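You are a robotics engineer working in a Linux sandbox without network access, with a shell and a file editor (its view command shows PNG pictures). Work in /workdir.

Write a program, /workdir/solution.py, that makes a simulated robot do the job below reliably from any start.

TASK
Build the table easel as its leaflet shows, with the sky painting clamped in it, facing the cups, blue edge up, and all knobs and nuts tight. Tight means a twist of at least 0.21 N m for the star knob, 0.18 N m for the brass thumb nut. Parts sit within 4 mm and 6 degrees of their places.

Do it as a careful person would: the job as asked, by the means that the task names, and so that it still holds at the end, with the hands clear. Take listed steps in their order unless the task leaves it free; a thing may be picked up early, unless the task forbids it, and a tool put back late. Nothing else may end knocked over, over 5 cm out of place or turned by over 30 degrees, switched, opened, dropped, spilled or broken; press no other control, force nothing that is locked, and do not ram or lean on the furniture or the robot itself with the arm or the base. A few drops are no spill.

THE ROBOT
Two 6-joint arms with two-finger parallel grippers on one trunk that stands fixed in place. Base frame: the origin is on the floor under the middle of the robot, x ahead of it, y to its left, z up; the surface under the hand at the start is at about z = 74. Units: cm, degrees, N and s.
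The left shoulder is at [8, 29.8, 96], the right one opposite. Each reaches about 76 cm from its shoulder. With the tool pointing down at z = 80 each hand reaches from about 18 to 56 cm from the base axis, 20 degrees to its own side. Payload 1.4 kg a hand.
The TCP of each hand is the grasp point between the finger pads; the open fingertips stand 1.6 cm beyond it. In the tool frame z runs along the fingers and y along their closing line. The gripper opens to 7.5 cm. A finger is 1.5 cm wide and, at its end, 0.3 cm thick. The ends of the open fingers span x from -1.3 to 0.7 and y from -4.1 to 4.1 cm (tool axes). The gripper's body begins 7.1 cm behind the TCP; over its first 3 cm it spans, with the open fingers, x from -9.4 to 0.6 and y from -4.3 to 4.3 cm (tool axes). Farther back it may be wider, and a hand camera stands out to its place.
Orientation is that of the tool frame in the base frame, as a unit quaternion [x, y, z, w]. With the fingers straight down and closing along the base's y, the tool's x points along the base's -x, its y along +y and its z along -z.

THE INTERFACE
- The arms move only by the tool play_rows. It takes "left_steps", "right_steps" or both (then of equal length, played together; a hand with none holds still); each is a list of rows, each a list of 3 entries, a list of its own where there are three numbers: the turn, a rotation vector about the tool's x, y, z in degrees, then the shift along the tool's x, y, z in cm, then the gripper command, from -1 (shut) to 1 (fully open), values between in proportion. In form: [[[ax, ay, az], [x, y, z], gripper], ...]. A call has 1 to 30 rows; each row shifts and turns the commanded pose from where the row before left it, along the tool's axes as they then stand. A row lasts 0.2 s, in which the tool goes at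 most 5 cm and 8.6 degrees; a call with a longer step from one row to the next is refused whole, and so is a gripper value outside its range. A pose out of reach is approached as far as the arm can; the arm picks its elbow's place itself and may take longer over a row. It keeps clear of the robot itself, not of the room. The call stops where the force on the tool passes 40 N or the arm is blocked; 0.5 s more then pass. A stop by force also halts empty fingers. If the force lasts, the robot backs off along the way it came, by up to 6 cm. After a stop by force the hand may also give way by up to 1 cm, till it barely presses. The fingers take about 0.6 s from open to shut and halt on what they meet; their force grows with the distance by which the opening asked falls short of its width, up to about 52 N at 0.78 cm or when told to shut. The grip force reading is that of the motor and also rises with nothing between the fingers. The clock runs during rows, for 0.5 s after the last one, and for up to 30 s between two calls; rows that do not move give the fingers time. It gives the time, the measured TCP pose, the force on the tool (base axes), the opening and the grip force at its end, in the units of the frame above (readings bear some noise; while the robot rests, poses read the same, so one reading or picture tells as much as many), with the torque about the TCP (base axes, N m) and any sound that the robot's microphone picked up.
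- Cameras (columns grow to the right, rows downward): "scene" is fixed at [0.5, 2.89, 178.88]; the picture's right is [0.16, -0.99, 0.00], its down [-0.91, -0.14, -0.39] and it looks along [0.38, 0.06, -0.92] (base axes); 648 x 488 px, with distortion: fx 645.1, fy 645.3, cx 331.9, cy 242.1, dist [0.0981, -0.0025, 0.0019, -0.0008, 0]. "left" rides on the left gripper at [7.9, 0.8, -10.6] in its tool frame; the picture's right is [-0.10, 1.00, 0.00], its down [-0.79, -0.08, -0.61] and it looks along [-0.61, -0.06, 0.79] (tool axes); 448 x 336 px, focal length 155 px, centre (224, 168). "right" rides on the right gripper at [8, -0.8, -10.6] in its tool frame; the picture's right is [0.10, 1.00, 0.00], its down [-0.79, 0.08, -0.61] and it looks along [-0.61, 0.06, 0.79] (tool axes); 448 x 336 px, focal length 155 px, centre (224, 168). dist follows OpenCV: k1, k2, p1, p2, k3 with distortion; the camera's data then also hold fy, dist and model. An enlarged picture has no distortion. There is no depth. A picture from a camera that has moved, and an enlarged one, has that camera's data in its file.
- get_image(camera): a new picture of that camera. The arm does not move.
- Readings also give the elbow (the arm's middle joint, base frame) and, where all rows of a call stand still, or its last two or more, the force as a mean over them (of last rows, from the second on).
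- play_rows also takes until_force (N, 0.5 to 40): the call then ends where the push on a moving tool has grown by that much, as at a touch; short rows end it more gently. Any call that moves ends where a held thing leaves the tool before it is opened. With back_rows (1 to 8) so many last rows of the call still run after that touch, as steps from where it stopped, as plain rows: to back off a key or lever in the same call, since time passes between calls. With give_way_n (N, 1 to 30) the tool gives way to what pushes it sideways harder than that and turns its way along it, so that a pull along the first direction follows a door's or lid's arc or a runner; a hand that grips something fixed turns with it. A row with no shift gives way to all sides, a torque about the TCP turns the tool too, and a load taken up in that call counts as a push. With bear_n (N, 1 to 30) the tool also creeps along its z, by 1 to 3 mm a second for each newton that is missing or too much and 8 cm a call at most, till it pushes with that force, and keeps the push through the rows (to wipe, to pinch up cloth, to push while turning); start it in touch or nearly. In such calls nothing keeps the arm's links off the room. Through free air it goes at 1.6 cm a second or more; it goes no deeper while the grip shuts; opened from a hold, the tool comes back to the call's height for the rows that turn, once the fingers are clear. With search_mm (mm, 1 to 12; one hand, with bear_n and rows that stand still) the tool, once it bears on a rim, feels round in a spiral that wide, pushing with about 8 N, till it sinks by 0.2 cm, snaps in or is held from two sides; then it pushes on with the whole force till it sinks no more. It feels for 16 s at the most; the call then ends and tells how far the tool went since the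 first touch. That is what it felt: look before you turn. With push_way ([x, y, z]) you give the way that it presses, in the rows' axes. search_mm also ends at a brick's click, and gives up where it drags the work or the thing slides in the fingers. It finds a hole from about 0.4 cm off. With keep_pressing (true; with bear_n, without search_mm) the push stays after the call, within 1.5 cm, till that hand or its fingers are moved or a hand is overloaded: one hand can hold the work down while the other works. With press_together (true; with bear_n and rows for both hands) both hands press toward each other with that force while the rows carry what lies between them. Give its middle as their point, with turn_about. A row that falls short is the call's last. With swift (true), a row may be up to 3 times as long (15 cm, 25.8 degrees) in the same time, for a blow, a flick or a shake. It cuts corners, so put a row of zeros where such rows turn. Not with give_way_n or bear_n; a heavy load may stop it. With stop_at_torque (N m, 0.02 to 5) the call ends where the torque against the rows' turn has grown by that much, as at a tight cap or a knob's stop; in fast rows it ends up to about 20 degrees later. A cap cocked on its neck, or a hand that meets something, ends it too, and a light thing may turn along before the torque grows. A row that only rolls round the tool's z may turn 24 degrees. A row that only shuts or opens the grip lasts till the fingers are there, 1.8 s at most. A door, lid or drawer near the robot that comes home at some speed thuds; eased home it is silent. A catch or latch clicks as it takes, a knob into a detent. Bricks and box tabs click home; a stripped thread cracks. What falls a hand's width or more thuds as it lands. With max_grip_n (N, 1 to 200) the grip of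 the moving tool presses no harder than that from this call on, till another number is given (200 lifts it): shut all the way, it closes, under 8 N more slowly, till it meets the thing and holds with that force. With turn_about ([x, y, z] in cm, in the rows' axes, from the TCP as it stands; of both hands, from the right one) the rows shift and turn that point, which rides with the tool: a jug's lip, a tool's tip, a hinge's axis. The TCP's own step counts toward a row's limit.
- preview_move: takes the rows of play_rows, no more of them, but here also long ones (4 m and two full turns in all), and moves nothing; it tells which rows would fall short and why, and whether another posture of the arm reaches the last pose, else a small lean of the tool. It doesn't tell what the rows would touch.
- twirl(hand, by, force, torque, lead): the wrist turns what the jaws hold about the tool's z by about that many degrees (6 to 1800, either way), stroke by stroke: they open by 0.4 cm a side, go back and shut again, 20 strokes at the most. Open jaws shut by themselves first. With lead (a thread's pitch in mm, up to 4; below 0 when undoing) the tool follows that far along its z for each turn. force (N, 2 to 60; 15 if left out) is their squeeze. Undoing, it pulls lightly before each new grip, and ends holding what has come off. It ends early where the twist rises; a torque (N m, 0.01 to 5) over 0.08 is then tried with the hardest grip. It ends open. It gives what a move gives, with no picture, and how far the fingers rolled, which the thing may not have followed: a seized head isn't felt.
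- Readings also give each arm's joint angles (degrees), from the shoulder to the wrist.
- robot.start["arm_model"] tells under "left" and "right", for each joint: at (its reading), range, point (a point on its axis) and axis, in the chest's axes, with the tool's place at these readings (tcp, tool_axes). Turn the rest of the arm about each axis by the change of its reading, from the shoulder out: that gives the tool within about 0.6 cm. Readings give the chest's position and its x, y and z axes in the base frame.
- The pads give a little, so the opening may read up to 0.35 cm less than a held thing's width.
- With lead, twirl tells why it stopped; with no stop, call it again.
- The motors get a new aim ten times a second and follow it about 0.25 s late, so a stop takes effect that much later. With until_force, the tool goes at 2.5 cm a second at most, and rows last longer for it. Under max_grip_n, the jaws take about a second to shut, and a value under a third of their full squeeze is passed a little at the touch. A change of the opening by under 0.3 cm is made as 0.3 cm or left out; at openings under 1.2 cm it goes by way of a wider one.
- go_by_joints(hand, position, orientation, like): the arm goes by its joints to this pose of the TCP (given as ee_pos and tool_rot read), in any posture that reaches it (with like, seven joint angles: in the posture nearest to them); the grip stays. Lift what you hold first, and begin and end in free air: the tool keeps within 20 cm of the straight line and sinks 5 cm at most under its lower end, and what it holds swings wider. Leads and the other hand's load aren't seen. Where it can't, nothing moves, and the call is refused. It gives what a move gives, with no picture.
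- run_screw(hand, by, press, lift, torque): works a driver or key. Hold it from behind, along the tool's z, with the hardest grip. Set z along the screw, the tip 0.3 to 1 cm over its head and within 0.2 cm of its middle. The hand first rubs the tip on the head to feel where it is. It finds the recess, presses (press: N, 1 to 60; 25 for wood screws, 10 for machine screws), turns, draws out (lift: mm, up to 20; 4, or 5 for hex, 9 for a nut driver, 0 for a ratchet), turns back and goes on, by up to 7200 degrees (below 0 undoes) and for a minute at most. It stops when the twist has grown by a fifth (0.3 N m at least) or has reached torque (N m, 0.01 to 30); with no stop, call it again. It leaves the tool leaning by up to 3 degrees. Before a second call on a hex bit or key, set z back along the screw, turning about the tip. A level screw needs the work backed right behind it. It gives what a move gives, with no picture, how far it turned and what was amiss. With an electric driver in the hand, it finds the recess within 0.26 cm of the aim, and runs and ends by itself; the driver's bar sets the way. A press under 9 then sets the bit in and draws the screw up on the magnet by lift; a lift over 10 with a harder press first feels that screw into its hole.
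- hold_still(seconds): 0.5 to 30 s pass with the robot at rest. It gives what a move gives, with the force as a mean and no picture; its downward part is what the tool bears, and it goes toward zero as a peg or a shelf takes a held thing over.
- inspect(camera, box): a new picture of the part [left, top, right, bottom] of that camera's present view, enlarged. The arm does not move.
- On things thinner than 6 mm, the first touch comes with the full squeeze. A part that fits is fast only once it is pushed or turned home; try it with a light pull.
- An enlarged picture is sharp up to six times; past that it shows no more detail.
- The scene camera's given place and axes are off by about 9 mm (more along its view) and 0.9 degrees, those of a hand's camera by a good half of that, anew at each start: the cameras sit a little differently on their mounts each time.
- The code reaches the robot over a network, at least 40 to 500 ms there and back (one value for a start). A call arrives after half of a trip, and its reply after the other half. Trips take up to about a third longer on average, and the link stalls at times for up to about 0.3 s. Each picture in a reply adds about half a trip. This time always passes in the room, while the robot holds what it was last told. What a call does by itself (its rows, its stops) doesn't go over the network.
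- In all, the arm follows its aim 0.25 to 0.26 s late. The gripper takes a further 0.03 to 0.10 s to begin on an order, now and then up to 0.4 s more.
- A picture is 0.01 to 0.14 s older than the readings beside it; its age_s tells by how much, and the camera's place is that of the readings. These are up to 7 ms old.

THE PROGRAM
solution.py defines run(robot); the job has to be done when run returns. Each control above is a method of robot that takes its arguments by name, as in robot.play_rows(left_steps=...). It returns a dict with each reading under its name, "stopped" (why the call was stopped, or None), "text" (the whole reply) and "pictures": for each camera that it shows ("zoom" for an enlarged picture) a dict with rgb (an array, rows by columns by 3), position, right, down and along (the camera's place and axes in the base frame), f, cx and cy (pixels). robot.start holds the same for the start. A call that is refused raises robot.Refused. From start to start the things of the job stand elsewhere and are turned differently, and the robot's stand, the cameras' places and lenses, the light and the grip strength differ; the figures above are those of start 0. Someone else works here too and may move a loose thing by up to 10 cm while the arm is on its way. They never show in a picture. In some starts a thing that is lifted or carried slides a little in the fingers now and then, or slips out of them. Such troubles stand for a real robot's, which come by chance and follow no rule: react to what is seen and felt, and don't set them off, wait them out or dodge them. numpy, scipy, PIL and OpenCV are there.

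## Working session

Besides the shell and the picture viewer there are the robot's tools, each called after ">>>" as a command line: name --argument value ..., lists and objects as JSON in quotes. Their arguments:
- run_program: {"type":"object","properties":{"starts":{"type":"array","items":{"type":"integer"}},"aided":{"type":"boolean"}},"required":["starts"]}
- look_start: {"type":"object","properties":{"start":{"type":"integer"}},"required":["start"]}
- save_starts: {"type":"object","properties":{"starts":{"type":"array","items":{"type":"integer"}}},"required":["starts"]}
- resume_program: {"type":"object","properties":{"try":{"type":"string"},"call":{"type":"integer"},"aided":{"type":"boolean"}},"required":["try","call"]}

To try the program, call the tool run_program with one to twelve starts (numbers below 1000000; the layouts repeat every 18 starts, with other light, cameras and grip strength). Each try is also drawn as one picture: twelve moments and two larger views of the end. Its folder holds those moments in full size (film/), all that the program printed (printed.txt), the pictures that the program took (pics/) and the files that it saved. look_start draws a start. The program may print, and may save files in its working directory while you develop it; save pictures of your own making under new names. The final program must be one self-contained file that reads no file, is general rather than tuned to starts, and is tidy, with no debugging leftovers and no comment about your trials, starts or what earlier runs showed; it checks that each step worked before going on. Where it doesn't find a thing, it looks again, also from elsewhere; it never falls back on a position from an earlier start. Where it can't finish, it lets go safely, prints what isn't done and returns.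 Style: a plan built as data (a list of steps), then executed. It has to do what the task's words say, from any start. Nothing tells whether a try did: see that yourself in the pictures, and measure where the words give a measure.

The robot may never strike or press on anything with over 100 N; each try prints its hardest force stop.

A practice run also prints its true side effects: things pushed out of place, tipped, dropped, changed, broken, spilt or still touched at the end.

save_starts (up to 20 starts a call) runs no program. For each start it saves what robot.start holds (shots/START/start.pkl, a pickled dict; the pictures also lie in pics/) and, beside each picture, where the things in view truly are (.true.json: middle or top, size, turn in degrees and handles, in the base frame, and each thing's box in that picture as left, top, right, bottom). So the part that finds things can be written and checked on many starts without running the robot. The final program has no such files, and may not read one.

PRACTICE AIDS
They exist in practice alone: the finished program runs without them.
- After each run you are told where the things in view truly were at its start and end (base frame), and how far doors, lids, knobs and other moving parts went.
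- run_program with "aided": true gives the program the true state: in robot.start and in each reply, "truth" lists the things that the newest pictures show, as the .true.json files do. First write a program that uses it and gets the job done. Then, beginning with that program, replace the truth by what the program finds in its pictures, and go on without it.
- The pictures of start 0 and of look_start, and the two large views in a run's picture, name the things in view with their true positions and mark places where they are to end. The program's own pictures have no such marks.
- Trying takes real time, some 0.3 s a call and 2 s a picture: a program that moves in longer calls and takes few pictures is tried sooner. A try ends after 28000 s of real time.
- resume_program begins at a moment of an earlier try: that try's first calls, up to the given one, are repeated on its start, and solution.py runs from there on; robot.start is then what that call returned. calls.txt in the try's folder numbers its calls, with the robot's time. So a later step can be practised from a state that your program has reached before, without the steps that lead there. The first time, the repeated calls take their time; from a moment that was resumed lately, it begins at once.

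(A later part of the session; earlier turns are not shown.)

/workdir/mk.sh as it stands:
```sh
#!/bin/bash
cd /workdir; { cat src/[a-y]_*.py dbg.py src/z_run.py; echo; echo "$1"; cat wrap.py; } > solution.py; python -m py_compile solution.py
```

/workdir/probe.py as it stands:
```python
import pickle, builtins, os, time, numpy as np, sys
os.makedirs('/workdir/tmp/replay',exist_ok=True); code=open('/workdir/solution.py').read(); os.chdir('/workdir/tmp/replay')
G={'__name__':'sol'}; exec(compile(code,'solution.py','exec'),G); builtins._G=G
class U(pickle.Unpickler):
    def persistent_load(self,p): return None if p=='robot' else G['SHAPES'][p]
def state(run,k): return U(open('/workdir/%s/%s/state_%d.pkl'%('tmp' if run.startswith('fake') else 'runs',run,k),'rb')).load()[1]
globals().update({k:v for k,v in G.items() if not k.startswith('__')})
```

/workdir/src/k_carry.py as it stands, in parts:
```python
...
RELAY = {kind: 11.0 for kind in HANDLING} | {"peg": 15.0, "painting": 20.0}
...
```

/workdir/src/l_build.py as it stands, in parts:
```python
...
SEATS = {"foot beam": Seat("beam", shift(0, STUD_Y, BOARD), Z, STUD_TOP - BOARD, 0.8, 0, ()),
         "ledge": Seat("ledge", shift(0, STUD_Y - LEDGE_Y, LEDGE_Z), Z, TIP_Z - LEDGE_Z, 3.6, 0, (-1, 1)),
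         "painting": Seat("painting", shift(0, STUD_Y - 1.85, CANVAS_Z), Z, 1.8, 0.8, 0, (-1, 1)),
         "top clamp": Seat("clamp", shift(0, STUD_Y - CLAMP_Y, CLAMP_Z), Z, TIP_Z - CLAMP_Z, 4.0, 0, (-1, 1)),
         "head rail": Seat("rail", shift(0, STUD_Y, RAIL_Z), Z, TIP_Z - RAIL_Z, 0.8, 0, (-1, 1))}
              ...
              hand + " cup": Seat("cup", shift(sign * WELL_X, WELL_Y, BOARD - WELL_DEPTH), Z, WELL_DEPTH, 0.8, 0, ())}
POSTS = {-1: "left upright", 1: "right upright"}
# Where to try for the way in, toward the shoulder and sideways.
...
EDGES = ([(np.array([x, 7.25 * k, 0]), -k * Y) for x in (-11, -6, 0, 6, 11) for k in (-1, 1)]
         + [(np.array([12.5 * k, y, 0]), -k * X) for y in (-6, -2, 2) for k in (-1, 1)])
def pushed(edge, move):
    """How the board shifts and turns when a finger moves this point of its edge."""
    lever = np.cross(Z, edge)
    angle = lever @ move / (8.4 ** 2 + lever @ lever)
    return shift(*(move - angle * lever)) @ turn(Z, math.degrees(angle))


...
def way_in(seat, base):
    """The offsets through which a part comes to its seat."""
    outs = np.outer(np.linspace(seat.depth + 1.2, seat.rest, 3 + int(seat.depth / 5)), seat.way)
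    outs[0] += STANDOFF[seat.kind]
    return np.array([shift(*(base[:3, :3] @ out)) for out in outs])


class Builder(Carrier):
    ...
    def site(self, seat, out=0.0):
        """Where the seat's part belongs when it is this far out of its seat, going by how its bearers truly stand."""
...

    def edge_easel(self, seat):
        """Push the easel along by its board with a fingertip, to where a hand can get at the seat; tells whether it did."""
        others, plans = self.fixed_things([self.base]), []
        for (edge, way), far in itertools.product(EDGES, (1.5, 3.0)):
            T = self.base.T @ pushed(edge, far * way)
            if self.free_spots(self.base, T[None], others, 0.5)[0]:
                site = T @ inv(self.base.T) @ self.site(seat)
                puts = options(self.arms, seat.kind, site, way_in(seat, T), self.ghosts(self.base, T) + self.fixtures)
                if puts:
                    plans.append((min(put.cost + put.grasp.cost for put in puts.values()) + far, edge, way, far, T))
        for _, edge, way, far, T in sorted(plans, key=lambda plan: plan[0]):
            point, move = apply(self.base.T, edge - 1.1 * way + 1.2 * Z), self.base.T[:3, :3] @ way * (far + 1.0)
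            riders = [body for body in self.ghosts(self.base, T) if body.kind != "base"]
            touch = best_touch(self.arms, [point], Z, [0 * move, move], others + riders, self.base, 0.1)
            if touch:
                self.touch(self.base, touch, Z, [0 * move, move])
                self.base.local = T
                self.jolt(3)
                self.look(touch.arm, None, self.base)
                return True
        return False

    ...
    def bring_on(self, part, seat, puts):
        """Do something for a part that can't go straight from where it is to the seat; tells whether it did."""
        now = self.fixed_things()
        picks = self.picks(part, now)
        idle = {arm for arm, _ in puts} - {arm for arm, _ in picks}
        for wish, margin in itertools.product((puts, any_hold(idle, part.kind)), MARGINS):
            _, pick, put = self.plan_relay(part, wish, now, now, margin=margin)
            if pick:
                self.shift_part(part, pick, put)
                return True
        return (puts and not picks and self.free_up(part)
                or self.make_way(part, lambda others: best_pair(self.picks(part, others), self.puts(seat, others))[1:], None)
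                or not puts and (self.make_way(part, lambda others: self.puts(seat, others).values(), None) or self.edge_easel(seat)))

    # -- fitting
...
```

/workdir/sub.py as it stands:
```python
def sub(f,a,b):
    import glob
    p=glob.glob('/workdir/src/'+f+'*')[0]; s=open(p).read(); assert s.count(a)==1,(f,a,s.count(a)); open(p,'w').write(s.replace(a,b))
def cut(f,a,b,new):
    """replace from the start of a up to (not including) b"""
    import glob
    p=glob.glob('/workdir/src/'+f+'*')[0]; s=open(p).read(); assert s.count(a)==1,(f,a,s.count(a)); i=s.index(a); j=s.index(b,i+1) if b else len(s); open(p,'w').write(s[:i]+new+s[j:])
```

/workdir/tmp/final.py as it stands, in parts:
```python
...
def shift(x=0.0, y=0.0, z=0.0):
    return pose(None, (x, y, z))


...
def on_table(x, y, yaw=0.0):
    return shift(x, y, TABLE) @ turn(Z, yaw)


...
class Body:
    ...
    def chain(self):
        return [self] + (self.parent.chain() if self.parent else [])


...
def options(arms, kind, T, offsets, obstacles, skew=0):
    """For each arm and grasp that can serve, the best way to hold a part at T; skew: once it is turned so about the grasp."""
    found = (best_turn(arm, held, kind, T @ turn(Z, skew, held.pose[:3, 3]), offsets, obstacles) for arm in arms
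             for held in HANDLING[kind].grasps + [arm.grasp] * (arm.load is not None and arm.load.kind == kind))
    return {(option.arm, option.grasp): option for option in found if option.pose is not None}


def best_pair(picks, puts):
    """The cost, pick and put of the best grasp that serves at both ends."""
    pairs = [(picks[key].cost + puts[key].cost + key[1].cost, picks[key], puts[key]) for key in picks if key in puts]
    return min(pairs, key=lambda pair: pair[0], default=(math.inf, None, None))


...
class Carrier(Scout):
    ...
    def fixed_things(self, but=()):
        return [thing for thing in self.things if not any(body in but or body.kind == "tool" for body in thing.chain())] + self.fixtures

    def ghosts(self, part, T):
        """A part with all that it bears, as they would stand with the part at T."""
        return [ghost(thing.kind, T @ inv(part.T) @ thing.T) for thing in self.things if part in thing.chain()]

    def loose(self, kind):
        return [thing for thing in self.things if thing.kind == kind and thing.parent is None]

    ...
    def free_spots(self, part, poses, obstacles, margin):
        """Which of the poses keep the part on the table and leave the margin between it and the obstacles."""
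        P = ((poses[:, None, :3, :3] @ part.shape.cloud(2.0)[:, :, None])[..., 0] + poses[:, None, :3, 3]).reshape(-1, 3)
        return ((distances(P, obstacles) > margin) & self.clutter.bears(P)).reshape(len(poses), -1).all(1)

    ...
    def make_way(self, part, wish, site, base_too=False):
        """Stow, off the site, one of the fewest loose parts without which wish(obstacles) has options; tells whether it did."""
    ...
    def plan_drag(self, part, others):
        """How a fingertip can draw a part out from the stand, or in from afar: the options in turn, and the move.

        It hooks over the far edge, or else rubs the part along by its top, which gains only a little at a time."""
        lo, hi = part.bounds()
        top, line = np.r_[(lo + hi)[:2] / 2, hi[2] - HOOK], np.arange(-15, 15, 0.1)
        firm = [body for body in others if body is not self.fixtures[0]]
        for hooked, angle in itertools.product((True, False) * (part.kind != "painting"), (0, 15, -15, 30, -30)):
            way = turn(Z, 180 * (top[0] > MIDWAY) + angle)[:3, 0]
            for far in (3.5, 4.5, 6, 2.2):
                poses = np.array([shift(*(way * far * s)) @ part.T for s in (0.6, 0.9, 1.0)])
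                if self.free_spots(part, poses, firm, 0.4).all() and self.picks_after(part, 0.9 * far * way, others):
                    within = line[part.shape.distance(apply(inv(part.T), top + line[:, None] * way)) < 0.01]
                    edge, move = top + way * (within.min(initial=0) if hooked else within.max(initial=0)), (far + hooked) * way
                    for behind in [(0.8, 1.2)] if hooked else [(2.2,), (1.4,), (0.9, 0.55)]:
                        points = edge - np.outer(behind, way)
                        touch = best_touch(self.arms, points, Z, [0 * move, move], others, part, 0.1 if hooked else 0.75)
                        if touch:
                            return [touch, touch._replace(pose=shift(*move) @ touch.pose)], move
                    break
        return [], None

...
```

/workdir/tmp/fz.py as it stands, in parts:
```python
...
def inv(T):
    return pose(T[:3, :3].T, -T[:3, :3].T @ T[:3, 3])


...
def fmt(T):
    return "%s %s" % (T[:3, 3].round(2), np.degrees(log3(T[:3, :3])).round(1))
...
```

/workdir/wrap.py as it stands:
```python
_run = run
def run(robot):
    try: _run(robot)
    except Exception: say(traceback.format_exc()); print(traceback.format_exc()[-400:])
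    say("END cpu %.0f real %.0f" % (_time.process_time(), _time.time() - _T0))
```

```bash
cd /workdir; export OMP_NUM_THREADS=1; cat > e92.py <<'E'
from sub import *
cut('l_','''    def edge_easel(self, seat):''','''        for _, edge, way, far, T in sorted(plans''','''    def edge_easel(self, part, seat, direct):
        """Push the easel by its board with a fingertip, so that the part can get to the seat, directly if asked; tells whether it did."""
        others, plans = self.fixed_things([self.base]), []
        for (edge, way), far in itertools.product(EDGES, (1.5, 3.0, 4.5)):
            T = self.base.T @ pushed(edge, far * way)
            if self.free_spots(self.base, T[None], others, 0.5)[0]:
                then = [body for body in others if part not in body.chain()] + self.ghosts(self.base, T)
                picks = self.picks(part, then)
                puts = picks and options(self.arms, seat.kind, T @ inv(self.base.T) @ self.site(seat), way_in(seat, T), then)
                cost = min([best_pair(picks, puts)[0]] + [RELAY[seat.kind] + put.cost for put in puts.values() if not direct])
                plans += [(cost + 1.5 * far, edge, way, far, T)] * (cost < math.inf)
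''')
sub('l_','''                or not puts and (self.make_way(part, lambda others: self.puts(seat, others).values(), None) or self.edge_easel(seat)))
''','''                or not puts and self.make_way(part, lambda others: self.puts(seat, others).values(), None)
                or self.edge_easel(part, seat, picks and puts))
''')
sub('k_','''(True, False) * (part.kind != "painting"), (0, 15, -15, 30, -30)):''','''(True, False) * (part.kind != "painting"), (0, 15, -15, 30, -30, 60, -60, 90, -90)):''')
E
python e92.py; ./mk.sh; cat > t88.py <<'E'
from probe import *
import time
w=state('fake8_21',11); far=w.loose('upright')[0]; print(fmt(w.base.T),fmt(far.T)); seat=SEATS['left upright']
w.touch=lambda part,o,n,m: print('touch',part.kind,o.arm.side,fmt(o.pose),np.round(m[-1],1)); w.look=lambda *a,**k:None; w.find_again=lambda *a:None
w.shift_part=lambda part,pick,put: print('shift',part.kind,fmt(put.pose))
T0=far.local
for b in ((40,16,-50),(40,18,-50),(41,19,-50)):
  for dx in (0,-4):
    w.base.local=on_table(*b); far.local=shift(dx)@T0
    if not w.free_spots(far,far.T[None],[w.base],0.2)[0]: continue
    picks=w.picks(far,w.fixed_things()); puts=w.puts(seat,w.fixed_things([far])); print(b,dx,len(picks),len(puts),best_pair(picks,puts)[0])
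    t=time.time(); print(w.edge_easel(far,seat,False),fmt(w.base.T),round(time.time()-t))
E
python t88.py & K='TROUBLE|shift|choose|touch|LIMIT|OWN|Error|File' STATE=045_start180:14 PUT='w.base.local=on_table(38,22,-70); w.loose("ledge")[0].local=on_table(45.2,47.1,-45)' python fake.py 0 > tmp/a.txt 2>&1; wait; cat tmp/a.txt | cut -c1-150
```

```text
[40. 14. 74.] [  0.   0. -60.] [27.16 38.53 74.9 ] [-69.5  69.  -69. ]
(40, 16, -50) 0 11 20 6.854828973099975
Try 1 at 'mount ledge' was broken off: can't multiply sequence by non-int of type 'numpy.bool'.
Try 2 at 'mount ledge' was broken off: can't multiply sequence by non-int of type 'numpy.bool'.
Try 3 at 'mount ledge' was broken off: can't multiply sequence by non-int of type 'numpy.bool'.
Try 4 at 'mount ledge' was broken off: can't multiply sequence by non-int of type 'numpy.bool'.
Try 5 at 'mount ledge' was broken off: can't multiply sequence by non-int of type 'numpy.bool'.
Try 6 at 'mount ledge' was broken off: can't multiply sequence by non-int of type 'numpy.bool'.
Try 7 at 'mount ledge' was broken off: can't multiply sequence by non-int of type 'numpy.bool'.
Try 8 at 'mount ledge' was broken off: can't multiply sequence by non-int of type 'numpy.bool'.
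Stopped, because can't multiply sequence by non-int of type 'numpy.bool'. Not done: mount ledge; mount painting; mount top clamp; mount head rail; mou
== 0 10s sim 107 pics 26 calls 25
   0 #0 TROUBLE mount can't multiply sequence by non-int of type 'numpy.bool' BUG Traceback (most recent call last):
  File "solution.py", line 2727, in attempt
  File "solution.py", line 2430, in mount
  File "solution.py", line 2336, in fetch
  File "solution.py", line 2336, in <genexpr>
  File "solution.py", line 2353, in bring_on
  File "solution.py", line 2282, in edge_easel
TypeError: can't multiply sequence by non-int of type 'numpy.bool'
   0 #0 TROUBLE mount can't multiply sequence by non-int of type 'numpy.bool' BUG Traceback (most recent call last):
  File "solution.py", line 2727, in attempt
  File "solution.py", line 2430, in mount
  File "solution.py", line 2336, in fetch
  File "solution.py", line 2336, in <genexpr>
  File "solution.py", line 2353, in bring_on
  File "solution.py", line 2282, in edge_easel
TypeError: can't multiply sequence by non-int of type 'numpy.bool'
  62 #14 TROUBLE mount can't multiply sequence by non-int of type 'numpy.bool' BUG Traceback (most recent call last):
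  File "solution.py", line 2727, in attempt
  File "solution.py", line 2430, in mount
  File "solution.py", line 2336, in fetch
  File "solution.py", line 2336, in <genexpr>
  File "solution.py", line 2353, in bring_on
  File "solution.py", line 2282, in edge_easel
TypeError: can't multiply sequence by non-int of type 'numpy.bool'
  62 #14 TROUBLE mount can't multiply sequence by non-int of type 'numpy.bool' BUG Traceback (most recent call last):
  File "solution.py", line 2727, in attempt
  File "solution.py", line 2430, in mount
  File "solution.py", line 2336, in fetch
  File "solution.py", line 2336, in <genexpr>
  File "solution.py", line 2353, in bring_on
  File "solution.py", line 2282, in edge_easel
TypeError: can't multiply sequence by non-int of type 'numpy.bool'
  62 #14 TROUBLE mount can't multiply sequence by non-int of type 'numpy.bool' BUG Traceback (most recent call last):
  File "solution.py", line 2727, in attempt
  File "solution.py", line 2430, in mount
  File "solution.py", line 2336, in fetch
  File "solution.py", line 2336, in <genexpr>
  File "solution.py", line 2353, in bring_on
  File "solution.py", line 2282, in edge_easel
TypeError: can't multiply sequence by non-int of type 'numpy.bool'
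 107 #25 TROUBLE mount can't multiply sequence by non-int of type 'numpy.bool' BUG Traceback (most recent call last):
  File "solution.py", line 2727, in attempt
  File "solution.py", line 2430, in mount
  File "solution.py", line 2336, in fetch
  File "solution.py", line 2336, in <genexpr>
  File "solution.py", line 2353, in bring_on
  File "solution.py", line 2282, in edge_easel
TypeError: can't multiply sequence by non-int of type 'numpy.bool'
 107 #25 TROUBLE mount can't multiply sequence by non-int of type 'numpy.bool' BUG Traceback (most recent call last):
  File "solution.py", line 2727, in attempt
  File "solution.py", line 2430, in mount
  File "solution.py", line 2336, in fetch
  File "solution.py", line 2336, in <genexpr>
  File "solution.py", line 2353, in bring_on
  File "solution.py", line 2282, in edge_easel
TypeError: can't multiply sequence by non-int of type 'numpy.bool'
 107 #25 TROUBLE mount can't multiply sequence by non-int of type 'numpy.bool' BUG Traceback (most recent call last):
  File "solution.py", line 2727, in attempt
  File "solution.py", line 2430, in mount
  File "solution.py", line 2336, in fetch
  File "solution.py", line 2336, in <genexpr>
  File "solution.py", line 2353, in bring_on
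  File "solution.py", line 2282, in edge_easel
TypeError: can't multiply sequence by non-int of type 'numpy.bool'
Traceback (most recent call last):
  File "/workdir/t88.py", line 12, in <module>
    t=time.time(); print(w.edge_easel(far,seat,False),fmt(w.base.T),round(time.time()-t))
                         ~~~~~~~~~~~~^^^^^^^^^^^^^^^^
  File "solution.py", line 2282, in edge_easel
    plans += [(cost + 1.5 * far, edge, way, far, T)] * (cost < math.inf)
             ~~~~~~~~~~~~~~~~~~~~~~~~~~~~~~~~~~~~~~~~^~~~~~~~~~~~~~~~~~~
TypeError: can't multiply sequence by non-int of type 'numpy.bool'
```

```bash
cd /workdir; export OMP_NUM_THREADS=1; cat > e93.py <<'E'
from sub import *
sub('l_','''                plans += [(cost + 1.5 * far, edge, way, far, T)] * (cost < math.inf)
''','''                if cost < math.inf:
                    plans.append((cost + 1.5 * far, edge, way, far, T))
''')
E
python e93.py; ./mk.sh; python t88.py & K='TROUBLE|shift|choose|touch|LIMIT|OWN|Error|File' STATE=045_start180:14 PUT='w.base.local=on_table(38,22,-70); w.loose("ledge")[0].local=on_table(45.2,47.1,-45)' python fake.py 0 > tmp/a.txt 2>&1; wait; head -20 tmp/a.txt | cut -c1-150
```

```text
[40. 14. 74.] [  0.   0. -60.] [27.16 38.53 74.9 ] [-69.5  69.  -69. ]
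(40, 16, -50) 0 11 20 6.854828973099975
touch base left [30.34 14.89 76.75] [ 46.6 173.9   0. ] [1.9 1.6 0. ]
True [41.15 16.43 74.  ] [  0.    0.  -53.2] 8
(40, 16, -50) -4 10 20 7.14573804274615
touch base left [30.34 14.89 76.75] [ 46.6 173.9   0. ] [1.9 1.6 0. ]
True [41.15 16.43 74.  ] [  0.    0.  -53.2] 7
(40, 18, -50) 0 11 20 6.217752496623428
touch base left [27.19 20.88 76.75] [ 23.5 178.5   0. ] [1.9 1.6 0. ]
True [40.89 18.11 74.  ] [  0.    0.  -53.9] 6
(40, 18, -50) -4 10 20 6.508661566269604
touch base left [27.19 20.88 76.75] [ 23.5 178.5   0. ] [1.9 1.6 0. ]
True [40.89 18.11 74.  ] [  0.    0.  -53.9] 6
(41, 19, -50) 0 11 20 5.655245363052842
touch base left [51.14 20.85 76.5 ] [-61.8 149.3 -44.2] [-1.9 -1.6  0. ]
True [39.85 18.57 74.  ] [  0.    0.  -53.2] 3
(41, 19, -50) -4 10 20 5.946154432699016
touch base left [51.14 20.85 76.5 ] [-61.8 149.3 -44.2] [-1.9 -1.6  0. ]
True [39.85 18.57 74.  ] [  0.    0.  -53.2] 4
Try 1 at 'mount head rail' was broken off: the left hand can't draw back.
Try 2 at 'mount head rail' was broken off: the left hand can't draw back.
Try 1 at 'mount left nut' was broken off: the left hand can't draw back.
Try 2 at 'mount left nut' was broken off: the left hand can't draw back.
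The easel is built.
== 0 41s sim 934 pics 212 calls 332
   0 #0 touch base left [49.95 13.92 76.75] [ -0.  164.6  31.6] [[-0.0, -0.0, 0.0], [-5.2, -1.9, 0.0]]
  26 #8 shift ledge left 7 [51.  6. 74.] [ -0.  -0. -90.]
  72 #22 choose ledge 9.1 right 5
 153 #50 choose painting 7.6 right 15
 203 #67 choose clamp 17.3 left 15
 266 #85 choose rail 17.1 left 11
 267 #86 TROUBLE mount the left hand can't draw back 
 267 #86 choose rail 19.6 left 11
 267 #86 TROUBLE mount the left hand can't draw back 
 317 #98 choose rail 20.6 left 19
 346 #107 OWN left 0.24 [ 40.   18.8 104.6]
 347 #108 OWN left 0.24 [ 40.   18.8 103.7]
 350 #109 OWN left 0.22 [ 40.   18.8 102.6]
 359 #112 choose nut 0.6 left 1
```

```bash
cd /workdir; cp -r src bak/src_0050; ./mk.sh; pgrep -fa fake.py
```

```text
(no output)
```

>>> run_program --starts '[242,243,244,245,246,247,248,249]'

```text
start 242: the program ran to its end; ended at 1320 s after 552 calls; force stops 0; side effects: none; picture: runs/050_start242/film.png
truly, at the start (base frame, cm): easel base middle [42.3, 16.6, 77.5], turned -85.0 degrees; foot beam middle [27.9, 18.0, 75.8], turned -96.0 degrees; easel upright middle [46.7, 32.9, 74.9], turned -92.0 degrees; ledge peg middle [61.1, 26.6, 76.4], turned 99.0 degrees; dipper cup middle [31.9, -22.8, 75.7], turned -101.0 degrees; easel upright middle [40.6, 38.2, 74.9], turned -90.0 degrees; ledge peg middle [51.7, 49.9, 76.4], turned -171.0 degrees; dipper cup middle [35.7, -14.7, 75.7], turned -110.0 degrees; canvas ledge middle [36.8, 44.9, 76.0], turned -6.0 degrees; sky painting middle [54.8, -14.8, 81.3], turned -70.0 degrees; top clamp middle [44.5, -10.5, 75.1], turned -90.0 degrees; head rail middle [27.3, -8.0, 74.6], turned -100.0 degrees; star knob middle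 [35.2, -2.0, 74.7], turned 19.0 degrees; brass thumb nut middle [59.9, 13.7, 74.7], turned -42.0 degrees; star knob middle [65.2, 1.5, 74.7], turned 113.0 degrees; brass thumb nut middle [56.4, 1.8, 74.7], turned 8.0 degrees
truly, at the end (base frame, cm): easel base middle [41.3, 0.2, 77.5], turned 38.0 degrees; foot beam middle [39.0, 3.1, 77.8], turned 38.0 degrees; easel upright middle [46.7, 32.9, 74.9], turned -92.0 degrees; ledge peg middle [61.1, 26.6, 76.4], turned 99.0 degrees; dipper cup middle [31.9, -22.8, 75.7], turned -101.0 degrees; easel upright middle [40.6, 38.2, 74.9], turned -90.0 degrees; ledge peg middle [51.7, 49.9, 76.4], turned -171.0 degrees; dipper cup middle [37.6, -17.5, 75.7], turned -104.0 degrees; canvas ledge middle [36.8, 44.9, 76.0], turned -6.0 degrees; sky painting middle [54.8, -14.8, 81.3], turned -70.0 degrees; top clamp middle [46.7, -14.4, 75.1], turned -102.0 degrees; head rail middle [30.5, -16.9, 74.6], turned -156.0 degrees; star knob middle [31.1, -3.0, 80.3], turned 131.0 degrees; brass thumb nut middle [59.9, 13.7, 74.7], turned -42.0 degrees; star knob middle [46.9, 9.2, 80.3], turned -143.0 degrees; brass thumb nut middle [56.9, 2.5, 74.7], turned -15.0 degrees
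Try 1 at 'mount left knob' was broken off: the knob is not where it was.
Try 1 at 'tighten right knob' was broken off: the base is not where it was.
Try 2 at 'tighten right knob' was broken off: the left arm was held up on its way.
Try 3 at 'tighten right knob' was broken off: the base is not where it was.
Try 4 at 'tighten right knob' was broken off: the base is nowhere to be seen.
Try 5 at 'tighten right knob' was broken off: the base is not where it was.
Try 6 at 'tighten right knob' was broken off: the base is nowhere to be seen.
Try 7 at 'tighten right knob' was broken off: the base is not where it was.
Try 8 at 'tighten right knob' was broken off: the base is nowhere to be seen.
Stopped, because the base is nowhere to be seen. Not done: tighten right knob; mount right upright; mount left upright; mount right peg; mount left peg; mount ledge; mount painting; mount top clamp; mount head rail; mount left nut; tighten left nut; mount right nut; tighten right nut; mount left cup; mount right cup.

start 243: the program ran to its end; ended at 2481 s after 1176 calls; force stops 0; side effects: none; picture: runs/050_start243/film.png
truly, at the start (base frame, cm): easel base middle [44.1, 16.3, 77.5], turned -88.0 degrees; foot beam middle [26.5, 17.3, 75.8], turned -86.0 degrees; easel upright middle [40.6, 33.0, 74.9], turned -90.0 degrees; ledge peg middle [32.1, 15.0, 76.4], turned 45.0 degrees; dipper cup middle [26.2, -19.7, 75.7], turned -12.0 degrees; easel upright middle [40.1, 36.8, 74.9], turned -92.0 degrees; ledge peg middle [58.9, -1.5, 76.4], turned -20.0 degrees; dipper cup middle [37.7, -21.5, 75.7], turned 152.0 degrees; canvas ledge middle [38.3, 48.4, 76.0], turned 11.0 degrees; sky painting middle [67.2, -7.0, 81.3], turned -117.0 degrees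; top clamp middle [48.9, -10.1, 75.1], turned -71.0 degrees; head rail middle [27.8, -8.7, 74.6], turned -95.0 degrees; star knob middle [39.3, -2.3, 74.7], turned 93.0 degrees; brass thumb nut middle [56.7, 3.9, 74.7], turned 119.0 degrees; star knob middle [60.2, -20.2, 74.7], turned -136.0 degrees; brass thumb nut middle [56.8, 37.5, 74.7], turned 68.0 degrees
truly, at the end (base frame, cm): easel base middle [40.1, 8.0, 77.5], turned -119.0 degrees; foot beam middle [43.4, 6.3, 77.8], turned -119.0 degrees; easel upright middle [45.8, 10.7, 89.1], turned -119.0 degrees; ledge peg middle [40.3, 2.3, 81.2], turned 60.0 degrees; dipper cup middle [33.3, 3.8, 76.7], turned 36.0 degrees; easel upright middle [40.9, 2.0, 89.1], turned -119.0 degrees; ledge peg middle [45.2, 11.0, 81.2], turned 60.0 degrees; dipper cup middle [40.1, 16.1, 76.7], turned -172.0 degrees; canvas ledge middle [42.4, 6.8, 83.8], turned -119.0 degrees; sky painting middle [41.6, 7.6, 90.5], turned -119.0 degrees; top clamp middle [42.4, 6.8, 97.5], turned -119.0 degrees; head rail middle [43.3, 6.4, 100.4], turned -120.0 degrees; star knob middle [48.2, 15.0, 80.3], turned 156.0 degrees; brass thumb nut middle [40.8, 2.0, 101.7], turned 97.0 degrees; star knob middle [38.5, -2.5, 80.3], turned 133.0 degrees; brass thumb nut middle [45.7, 10.7, 101.7], turned 3.0 degrees
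The easel is built.

start 244: the program ran to its end; ended at 2596 s after 1313 calls; force stops 0; side effects: none; picture: runs/050_start244/film.png
truly, at the start (base frame, cm): easel base middle [38.5, 2.8, 77.5], turned 92.0 degrees; foot beam middle [22.7, 5.9, 75.8], turned -100.0 degrees; easel upright middle [38.3, 22.1, 74.9], turned -84.0 degrees; ledge peg middle [37.3, 42.3, 76.4], turned 22.0 degrees; dipper cup middle [25.3, -28.6, 75.7], turned -157.0 degrees; easel upright middle [36.3, 27.9, 74.9], turned -89.0 degrees; ledge peg middle [57.6, 12.7, 76.4], turned -80.0 degrees; dipper cup middle [35.1, -32.1, 75.7], turned -5.0 degrees; canvas ledge middle [30.5, 35.3, 76.0], turned 2.0 degrees; sky painting middle [52.5, -23.7, 81.3], turned -53.0 degrees; top clamp middle [38.9, -19.8, 75.1], turned -76.0 degrees; head rail middle [23.1, -16.4, 74.6], turned -97.0 degrees; star knob middle [29.2, -14.5, 74.7], turned -88.0 degrees; brass thumb nut middle [50.2, -5.3, 74.7], turned -151.0 degrees; star knob middle [52.6, 0.5, 74.7], turned -137.0 degrees; brass thumb nut middle [55.8, 24.4, 74.7], turned 86.0 degrees
truly, at the end (base frame, cm): easel base middle [42.3, 1.8, 77.5], turned -60.0 degrees; foot beam middle [45.5, 3.7, 77.8], turned 120.0 degrees; easel upright middle [47.9, -0.7, 89.1], turned -60.0 degrees; ledge peg middle [47.3, -1.0, 81.2], turned -61.0 degrees; dipper cup middle [35.4, 5.9, 76.7], turned -65.0 degrees; easel upright middle [42.9, 8.0, 89.1], turned -60.0 degrees; ledge peg middle [42.3, 7.7, 81.2], turned 118.0 degrees; dipper cup middle [42.4, -6.3, 76.7], turned 79.0 degrees; canvas ledge middle [44.5, 3.1, 83.8], turned -60.0 degrees; sky painting middle [43.7, 2.5, 90.5], turned -60.0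 degrees; top clamp middle [44.5, 3.1, 97.5], turned -60.0 degrees; head rail middle [45.4, 3.7, 100.4], turned -60.0 degrees; brass thumb nut middle [42.9, 8.0, 101.7], turned -109.0 degrees; star knob middle [50.5, -5.1, 80.3], turned 46.0 degrees; brass thumb nut middle [47.9, -0.7, 101.7], turned 37.0 degrees; long stretcher bar middle [22.5, -74.0, 75.7], turned 90.0 degrees
The easel is built.

start 245: the program ran to its end; ended at 2549 s after 1298 calls; force stops 0; side effects: none; picture: runs/050_start245/film.png
truly, at the start (base frame, cm): easel base middle [30.1, 7.1, 77.5], turned -88.0 degrees; foot beam middle [18.1, 13.3, 75.8], turned -88.0 degrees; easel upright middle [30.6, 28.0, 74.9], turned -90.0 degrees; ledge peg middle [44.3, 10.9, 76.4], turned 152.0 degrees; dipper cup middle [29.1, -30.4, 75.7], turned 78.0 degrees; easel upright middle [34.3, 35.2, 74.9], turned -90.0 degrees; ledge peg middle [53.9, 12.8, 76.4], turned -56.0 degrees; dipper cup middle [18.8, -25.9, 75.7], turned 119.0 degrees; canvas ledge middle [29.7, 43.3, 76.0], turned -167.0 degrees; sky painting middle [47.9, -16.6, 81.3], turned -75.0 degrees; top clamp middle [35.9, -17.3, 75.1], turned -81.0 degrees; head rail middle [18.4, -11.8, 74.6], turned -96.0 degrees; star knob middle [50.8, 2.1, 74.7], turned 147.0 degrees; brass thumb nut middle [54.0, 22.1, 74.7], turned 130.0 degrees; star knob middle [42.1, 4.4, 74.7], turned -112.0 degrees; brass thumb nut middle [23.9, -13.7, 74.7], turned -141.0 degrees
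truly, at the end (base frame, cm): easel base middle [38.6, 6.3, 77.5], turned -50.0 degrees; foot beam middle [41.4, 8.6, 77.8], turned -50.0 degrees; easel upright middle [44.6, 4.8, 89.1], turned -50.0 degrees; ledge peg middle [44.0, 4.3, 81.2], turned 118.0 degrees; dipper cup middle [40.0, -1.5, 76.7], turned 178.0 degrees; easel upright middle [38.2, 12.4, 89.1], turned -50.0 degrees; ledge peg middle [37.6, 12.0, 81.2], turned 134.0 degrees; dipper cup middle [31.1, 9.2, 76.7], turned 174.0 degrees; canvas ledge middle [40.5, 7.9, 83.8], turned -50.0 degrees; sky painting middle [39.8, 7.2, 90.5], turned -50.0 degrees; top clamp middle [40.5, 7.9, 97.5], turned -50.0 degrees; head rail middle [41.3, 8.5, 100.4], turned 130.0 degrees; star knob middle [47.9, 1.1, 80.3], turned 140.0 degrees; brass thumb nut middle [44.5, 4.8, 101.7], turned 88.0 degrees; star knob middle [35.0, 16.4, 80.3], turned -100.0 degrees; brass thumb nut middle [38.1, 12.4, 101.7], turned -104.0 degrees
The easel is built.

start 246: the program ran to its end; ended at 2709 s after 1227 calls; force stops 0; side effects: none; picture: runs/050_start246/film.png
truly, at the start (base frame, cm): easel base middle [40.6, 16.6, 77.5], turned -91.0 degrees; foot beam middle [22.0, 17.4, 75.8], turned -90.0 degrees; easel upright middle [41.8, 34.0, 74.9], turned -88.0 degrees; ledge peg middle [60.2, -1.2, 76.4], turned 69.0 degrees; dipper cup middle [25.9, -18.6, 75.7], turned 143.0 degrees; easel upright middle [35.6, 38.2, 74.9], turned -90.0 degrees; ledge peg middle [58.4, 4.7, 76.4], turned -95.0 degrees; dipper cup middle [36.3, -25.4, 75.7], turned 110.0 degrees; canvas ledge middle [35.6, 43.6, 76.0], turned 0.0 degrees; sky painting middle [49.1, -12.6, 81.3], turned -92.0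 degrees; top clamp middle [39.5, -11.3, 75.1], turned 82.0 degrees; head rail middle [24.4, -5.4, 74.6], turned -92.0 degrees; star knob middle [31.4, -3.9, 74.7], turned 71.0 degrees; brass thumb nut middle [55.0, 15.6, 74.7], turned 171.0 degrees; star knob middle [29.3, 17.0, 74.7], turned 69.0 degrees; brass thumb nut middle [52.1, 2.7, 74.7], turned 126.0 degrees
truly, at the end (base frame, cm): easel base middle [36.5, 6.0, 77.5], turned -60.0 degrees; foot beam middle [39.6, 7.9, 77.8], turned -60.0 degrees; easel upright middle [37.1, 12.2, 89.1], turned -60.0 degrees; ledge peg middle [36.5, 11.9, 81.2], turned -60.0 degrees; dipper cup middle [36.5, -2.0, 76.7], turned -110.0 degrees; easel upright middle [42.0, 3.6, 89.1], turned -60.0 degrees; ledge peg middle [41.4, 3.2, 81.2], turned 119.0 degrees; dipper cup middle [29.6, 10.2, 76.7], turned -147.0 degrees; canvas ledge middle [38.6, 7.3, 83.8], turned -60.0 degrees; sky painting middle [37.8, 6.8, 90.5], turned -61.0 degrees; top clamp middle [38.6, 7.3, 97.5], turned -60.0 degrees; head rail middle [39.4, 7.8, 100.4], turned -60.0 degrees; star knob middle [44.7, -0.8, 80.3], turned 13.0 degrees; brass thumb nut middle [41.9, 3.5, 101.7], turned 165.0 degrees; star knob middle [34.8, 16.6, 80.3], turned 101.0 degrees; brass thumb nut middle [37.0, 12.2, 101.7], turned 136.0 degrees
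Try 1 at 'face_easel' was broken off: the clamp is not where it was.
Try 1 at 'mount left upright' was broken off: the upright is not where it was.
The easel is built.

start 247: the program ran to its end; ended at 574 s after 277 calls; force stops 0; side effects: none; picture: runs/050_start247/film.png
truly, at the start (base frame, cm): easel base middle [40.5, 3.1, 77.5], turned -96.0 degrees; foot beam middle [25.8, 5.8, 75.8], turned -88.0 degrees; easel upright middle [42.6, 22.2, 74.9], turned -93.0 degrees; ledge peg middle [63.2, -3.1, 76.4], turned 52.0 degrees; dipper cup middle [27.7, -27.8, 75.7], turned 9.0 degrees; easel upright middle [39.0, 27.7, 74.9], turned -88.0 degrees; ledge peg middle [60.7, 30.0, 76.4], turned 107.0 degrees; dipper cup middle [39.1, -22.4, 75.7], turned 67.0 degrees; canvas ledge middle [35.5, 38.0, 76.0], turned 9.0 degrees; sky painting middle [56.0, -22.5, 81.3], turned -86.0 degrees; top clamp middle [46.7, -23.8, 75.1], turned -88.0 degrees; head rail middle [27.0, -14.9, 74.6], turned -96.0 degrees; star knob middle [34.5, -30.2, 74.7], turned -179.0 degrees; brass thumb nut middle [58.0, -3.1, 74.7], turned 117.0 degrees; star knob middle [52.7, -4.0, 74.7], turned 20.0 degrees; brass thumb nut middle [68.4, -13.5, 74.7], turned -25.0 degrees
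truly, at the end (base frame, cm): easel base middle [40.5, 3.1, 77.5], turned -96.0 degrees; foot beam middle [28.3, 7.2, 76.0], turned -81.0 degrees; easel upright middle [42.6, 22.2, 74.9], turned -93.0 degrees; ledge peg middle [63.2, -3.1, 76.4], turned 52.0 degrees; dipper cup middle [27.7, -27.8, 75.7], turned 9.0 degrees; easel upright middle [39.0, 27.7, 74.9], turned -88.0 degrees; ledge peg middle [60.7, 30.0, 76.4], turned 107.0 degrees; dipper cup middle [39.1, -22.4, 75.7], turned 67.0 degrees; canvas ledge middle [35.5, 38.0, 76.0], turned 9.0 degrees; sky painting middle [56.0, -22.5, 81.3], turned -86.0 degrees; top clamp middle [46.7, -23.8, 75.1], turned -88.0 degrees; head rail middle [27.0, -14.9, 74.6], turned -96.0 degrees; star knob middle [34.5, -30.2, 74.7], turned -179.0 degrees; brass thumb nut middle [58.0, -3.1, 74.7], turned 117.0 degrees; star knob middle [52.7, -4.0, 74.7], turned 20.0 degrees; brass thumb nut middle [68.4, -13.5, 74.7], turned -25.0 degrees
Try 1 at 'mount foot beam' was broken off: the beam is not where it was.
Try 2 at 'mount foot beam' was broken off: the beam is not where it was.
Try 3 at 'mount foot beam' was broken off: the beam is not where it was.
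Try 4 at 'mount foot beam' was broken off: the beam is not where it was.
Try 5 at 'mount foot beam' was broken off: the beam is not where it was.
Try 6 at 'mount foot beam' was broken off: the beam is not where it was.
Try 7 at 'mount foot beam' was broken off: the beam is not where it was.
Try 8 at 'mount foot beam' was broken off: the beam is not where it was.
Stopped, because the beam is not where it was. Not done: mount foot beam; mount left knob; tighten left knob; mount right knob; tighten right knob; mount right upright; mount left upright; mount right peg; mount left peg; mount ledge; mount painting; mount top clamp; mount head rail; mount left nut; tighten left nut; mount right nut; tighten right nut; mount left cup; mount right cup.

start 248: the program ran to its end; ended at 2337 s after 1199 calls; force stops 0; side effects: easel nut0 is still touched; picture: runs/050_start248/film.png
truly, at the start (base frame, cm): easel base middle [36.2, 4.0, 77.5], turned -91.0 degrees; foot beam middle [23.4, 8.2, 75.8], turned -83.0 degrees; easel upright middle [38.1, 23.5, 74.9], turned -91.0 degrees; ledge peg middle [53.3, 32.5, 76.4], turned 65.0 degrees; dipper cup middle [35.2, -35.5, 75.7], turned -162.0 degrees; easel upright middle [34.8, 28.2, 74.9], turned -93.0 degrees; ledge peg middle [48.7, 17.8, 76.4], turned 34.0 degrees; dipper cup middle [29.6, -19.8, 75.7], turned -89.0 degrees; canvas ledge middle [30.7, 38.4, 76.0], turned 171.0 degrees; sky painting middle [52.2, -23.6, 81.3], turned -68.0 degrees; top clamp middle [39.5, -22.6, 75.1], turned -83.0 degrees; head rail middle [21.0, -20.2, 74.6], turned -81.0 degrees; star knob middle [23.7, -8.6, 74.7], turned 84.0 degrees; brass thumb nut middle [54.5, -2.6, 74.7], turned 177.0 degrees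; star knob middle [56.8, -7.9, 74.7], turned 134.0 degrees; brass thumb nut middle [47.1, 33.4, 74.7], turned 10.0 degrees
truly, at the end (base frame, cm): easel base middle [36.2, 5.8, 77.5], turned -50.0 degrees; foot beam middle [39.0, 8.2, 77.8], turned -50.0 degrees; easel upright middle [35.8, 12.0, 89.1], turned -50.0 degrees; dipper cup middle [35.2, -35.5, 75.7], turned -162.0 degrees; easel upright middle [42.2, 4.3, 89.1], turned -50.0 degrees; dipper cup middle [29.6, -19.8, 75.7], turned -89.0 degrees; canvas ledge middle [38.1, 7.5, 83.8], turned -50.0 degrees; sky painting middle [37.4, 6.9, 90.5], turned -51.0 degrees; top clamp middle [38.1, 7.5, 97.5], turned -50.0 degrees; head rail middle [39.0, 8.2, 100.4], turned 129.0 degrees; star knob middle [32.7, 15.9, 80.3], turned 125.0 degrees; brass thumb nut middle [35.7, 12.0, 101.7], turned -41.0 degrees; long stretcher bar middle [22.5, -74.0, 75.7], turned 90.0 degrees; short stretcher bar middle [30.5, -48.5, 75.7], turned -90.0 degrees; short stretcher bar middle [30.5, -41.5, 75.7], turned 90.0 degrees
Try 1 at 'mount left upright' was broken off: the left hand can't draw back.
Try 2 at 'mount left upright' was broken off: the left hand can't draw back.
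Try 3 at 'mount left upright' was broken off: the left hand can't draw back.
Try 1 at 'mount right peg' was broken off: the left hand can't draw back.
Try 2 at 'mount right peg' was broken off: the left hand can't draw back.
Try 1 at 'mount head rail' was broken off: the rail is not where it was.
Try 1 at 'mount right nut' was broken off: the nut is not where it was.
Try 2 at 'mount right nut' was broken off: the nut is not where it was.
Try 3 at 'mount right nut' was broken off: the nut is nowhere to be seen.
Try 4 at 'mount right nut' was broken off: no hand can bring the nut to its seat.
Try 5 at 'mount right nut' was broken off: no hand can bring the nut to its seat.
Try 6 at 'mount right nut' was broken off: no hand can bring the nut to its seat.
Try 7 at 'mount right nut' was broken off: no hand can bring the nut to its seat.
Try 8 at 'mount right nut' was broken off: no hand can bring the nut to its seat.
Stopped, because no hand can bring the nut to its seat. Not done: mount right nut; tighten right nut; mount left cup; mount right cup.

start 249: the program ran to its end; ended at 2799 s after 1248 calls; force stops 0; side effects: none; picture: runs/050_start249/film.png
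truly, at the start (base frame, cm): easel base middle [43.7, 5.0, 77.5], turned -90.0 degrees; foot beam middle [26.9, 6.6, 75.8], turned -90.0 degrees; easel upright middle [40.2, 23.4, 74.9], turned -90.0 degrees; ledge peg middle [33.0, 15.3, 76.4], turned 42.0 degrees; dipper cup middle [44.5, -30.8, 75.7], turned -178.0 degrees; easel upright middle [42.4, 29.3, 74.9], turned -92.0 degrees; ledge peg middle [53.7, 17.1, 76.4], turned -91.0 degrees; dipper cup middle [33.0, -35.0, 75.7], turned -2.0 degrees; canvas ledge middle [34.9, 36.1, 76.0], turned 5.0 degrees; sky painting middle [60.2, -9.1, 81.3], turned -56.0 degrees; top clamp middle [45.4, -18.2, 75.1], turned -77.0 degrees; head rail middle [29.1, -17.5, 74.6], turned -113.0 degrees; star knob middle [58.0, 4.6, 74.7], turned -154.0 degrees; brass thumb nut middle [55.9, 34.2, 74.7], turned 163.0 degrees; star knob middle [36.5, -28.6, 74.7], turned -144.0 degrees; brass thumb nut middle [63.3, 19.4, 74.7], turned -89.0 degrees
truly, at the end (base frame, cm): easel base middle [40.6, -0.4, 77.5], turned -79.0 degrees; foot beam middle [44.2, 0.3, 77.8], turned -79.0 degrees; dipper cup middle [35.4, 5.8, 76.7], turned -166.0 degrees; dipper cup middle [38.0, -8.0, 76.7], turned 84.0 degrees; canvas ledge middle [43.0, 0.1, 83.8], turned -79.0 degrees; sky painting middle [42.1, -0.3, 90.5], turned -79.0 degrees; top clamp middle [43.1, 0.1, 97.5], turned -79.0 degrees; head rail middle [44.0, 0.3, 100.4], turned -79.0 degrees; star knob middle [46.1, -9.5, 80.3], turned -151.0 degrees; brass thumb nut middle [43.1, 5.2, 101.7], turned 105.0 degrees; brass thumb nut middle [45.0, -4.6, 101.7], turned -141.0 degrees; long stretcher bar middle [27.5, -74.0, 75.7], turned 90.0 degrees
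The easel is built.
```

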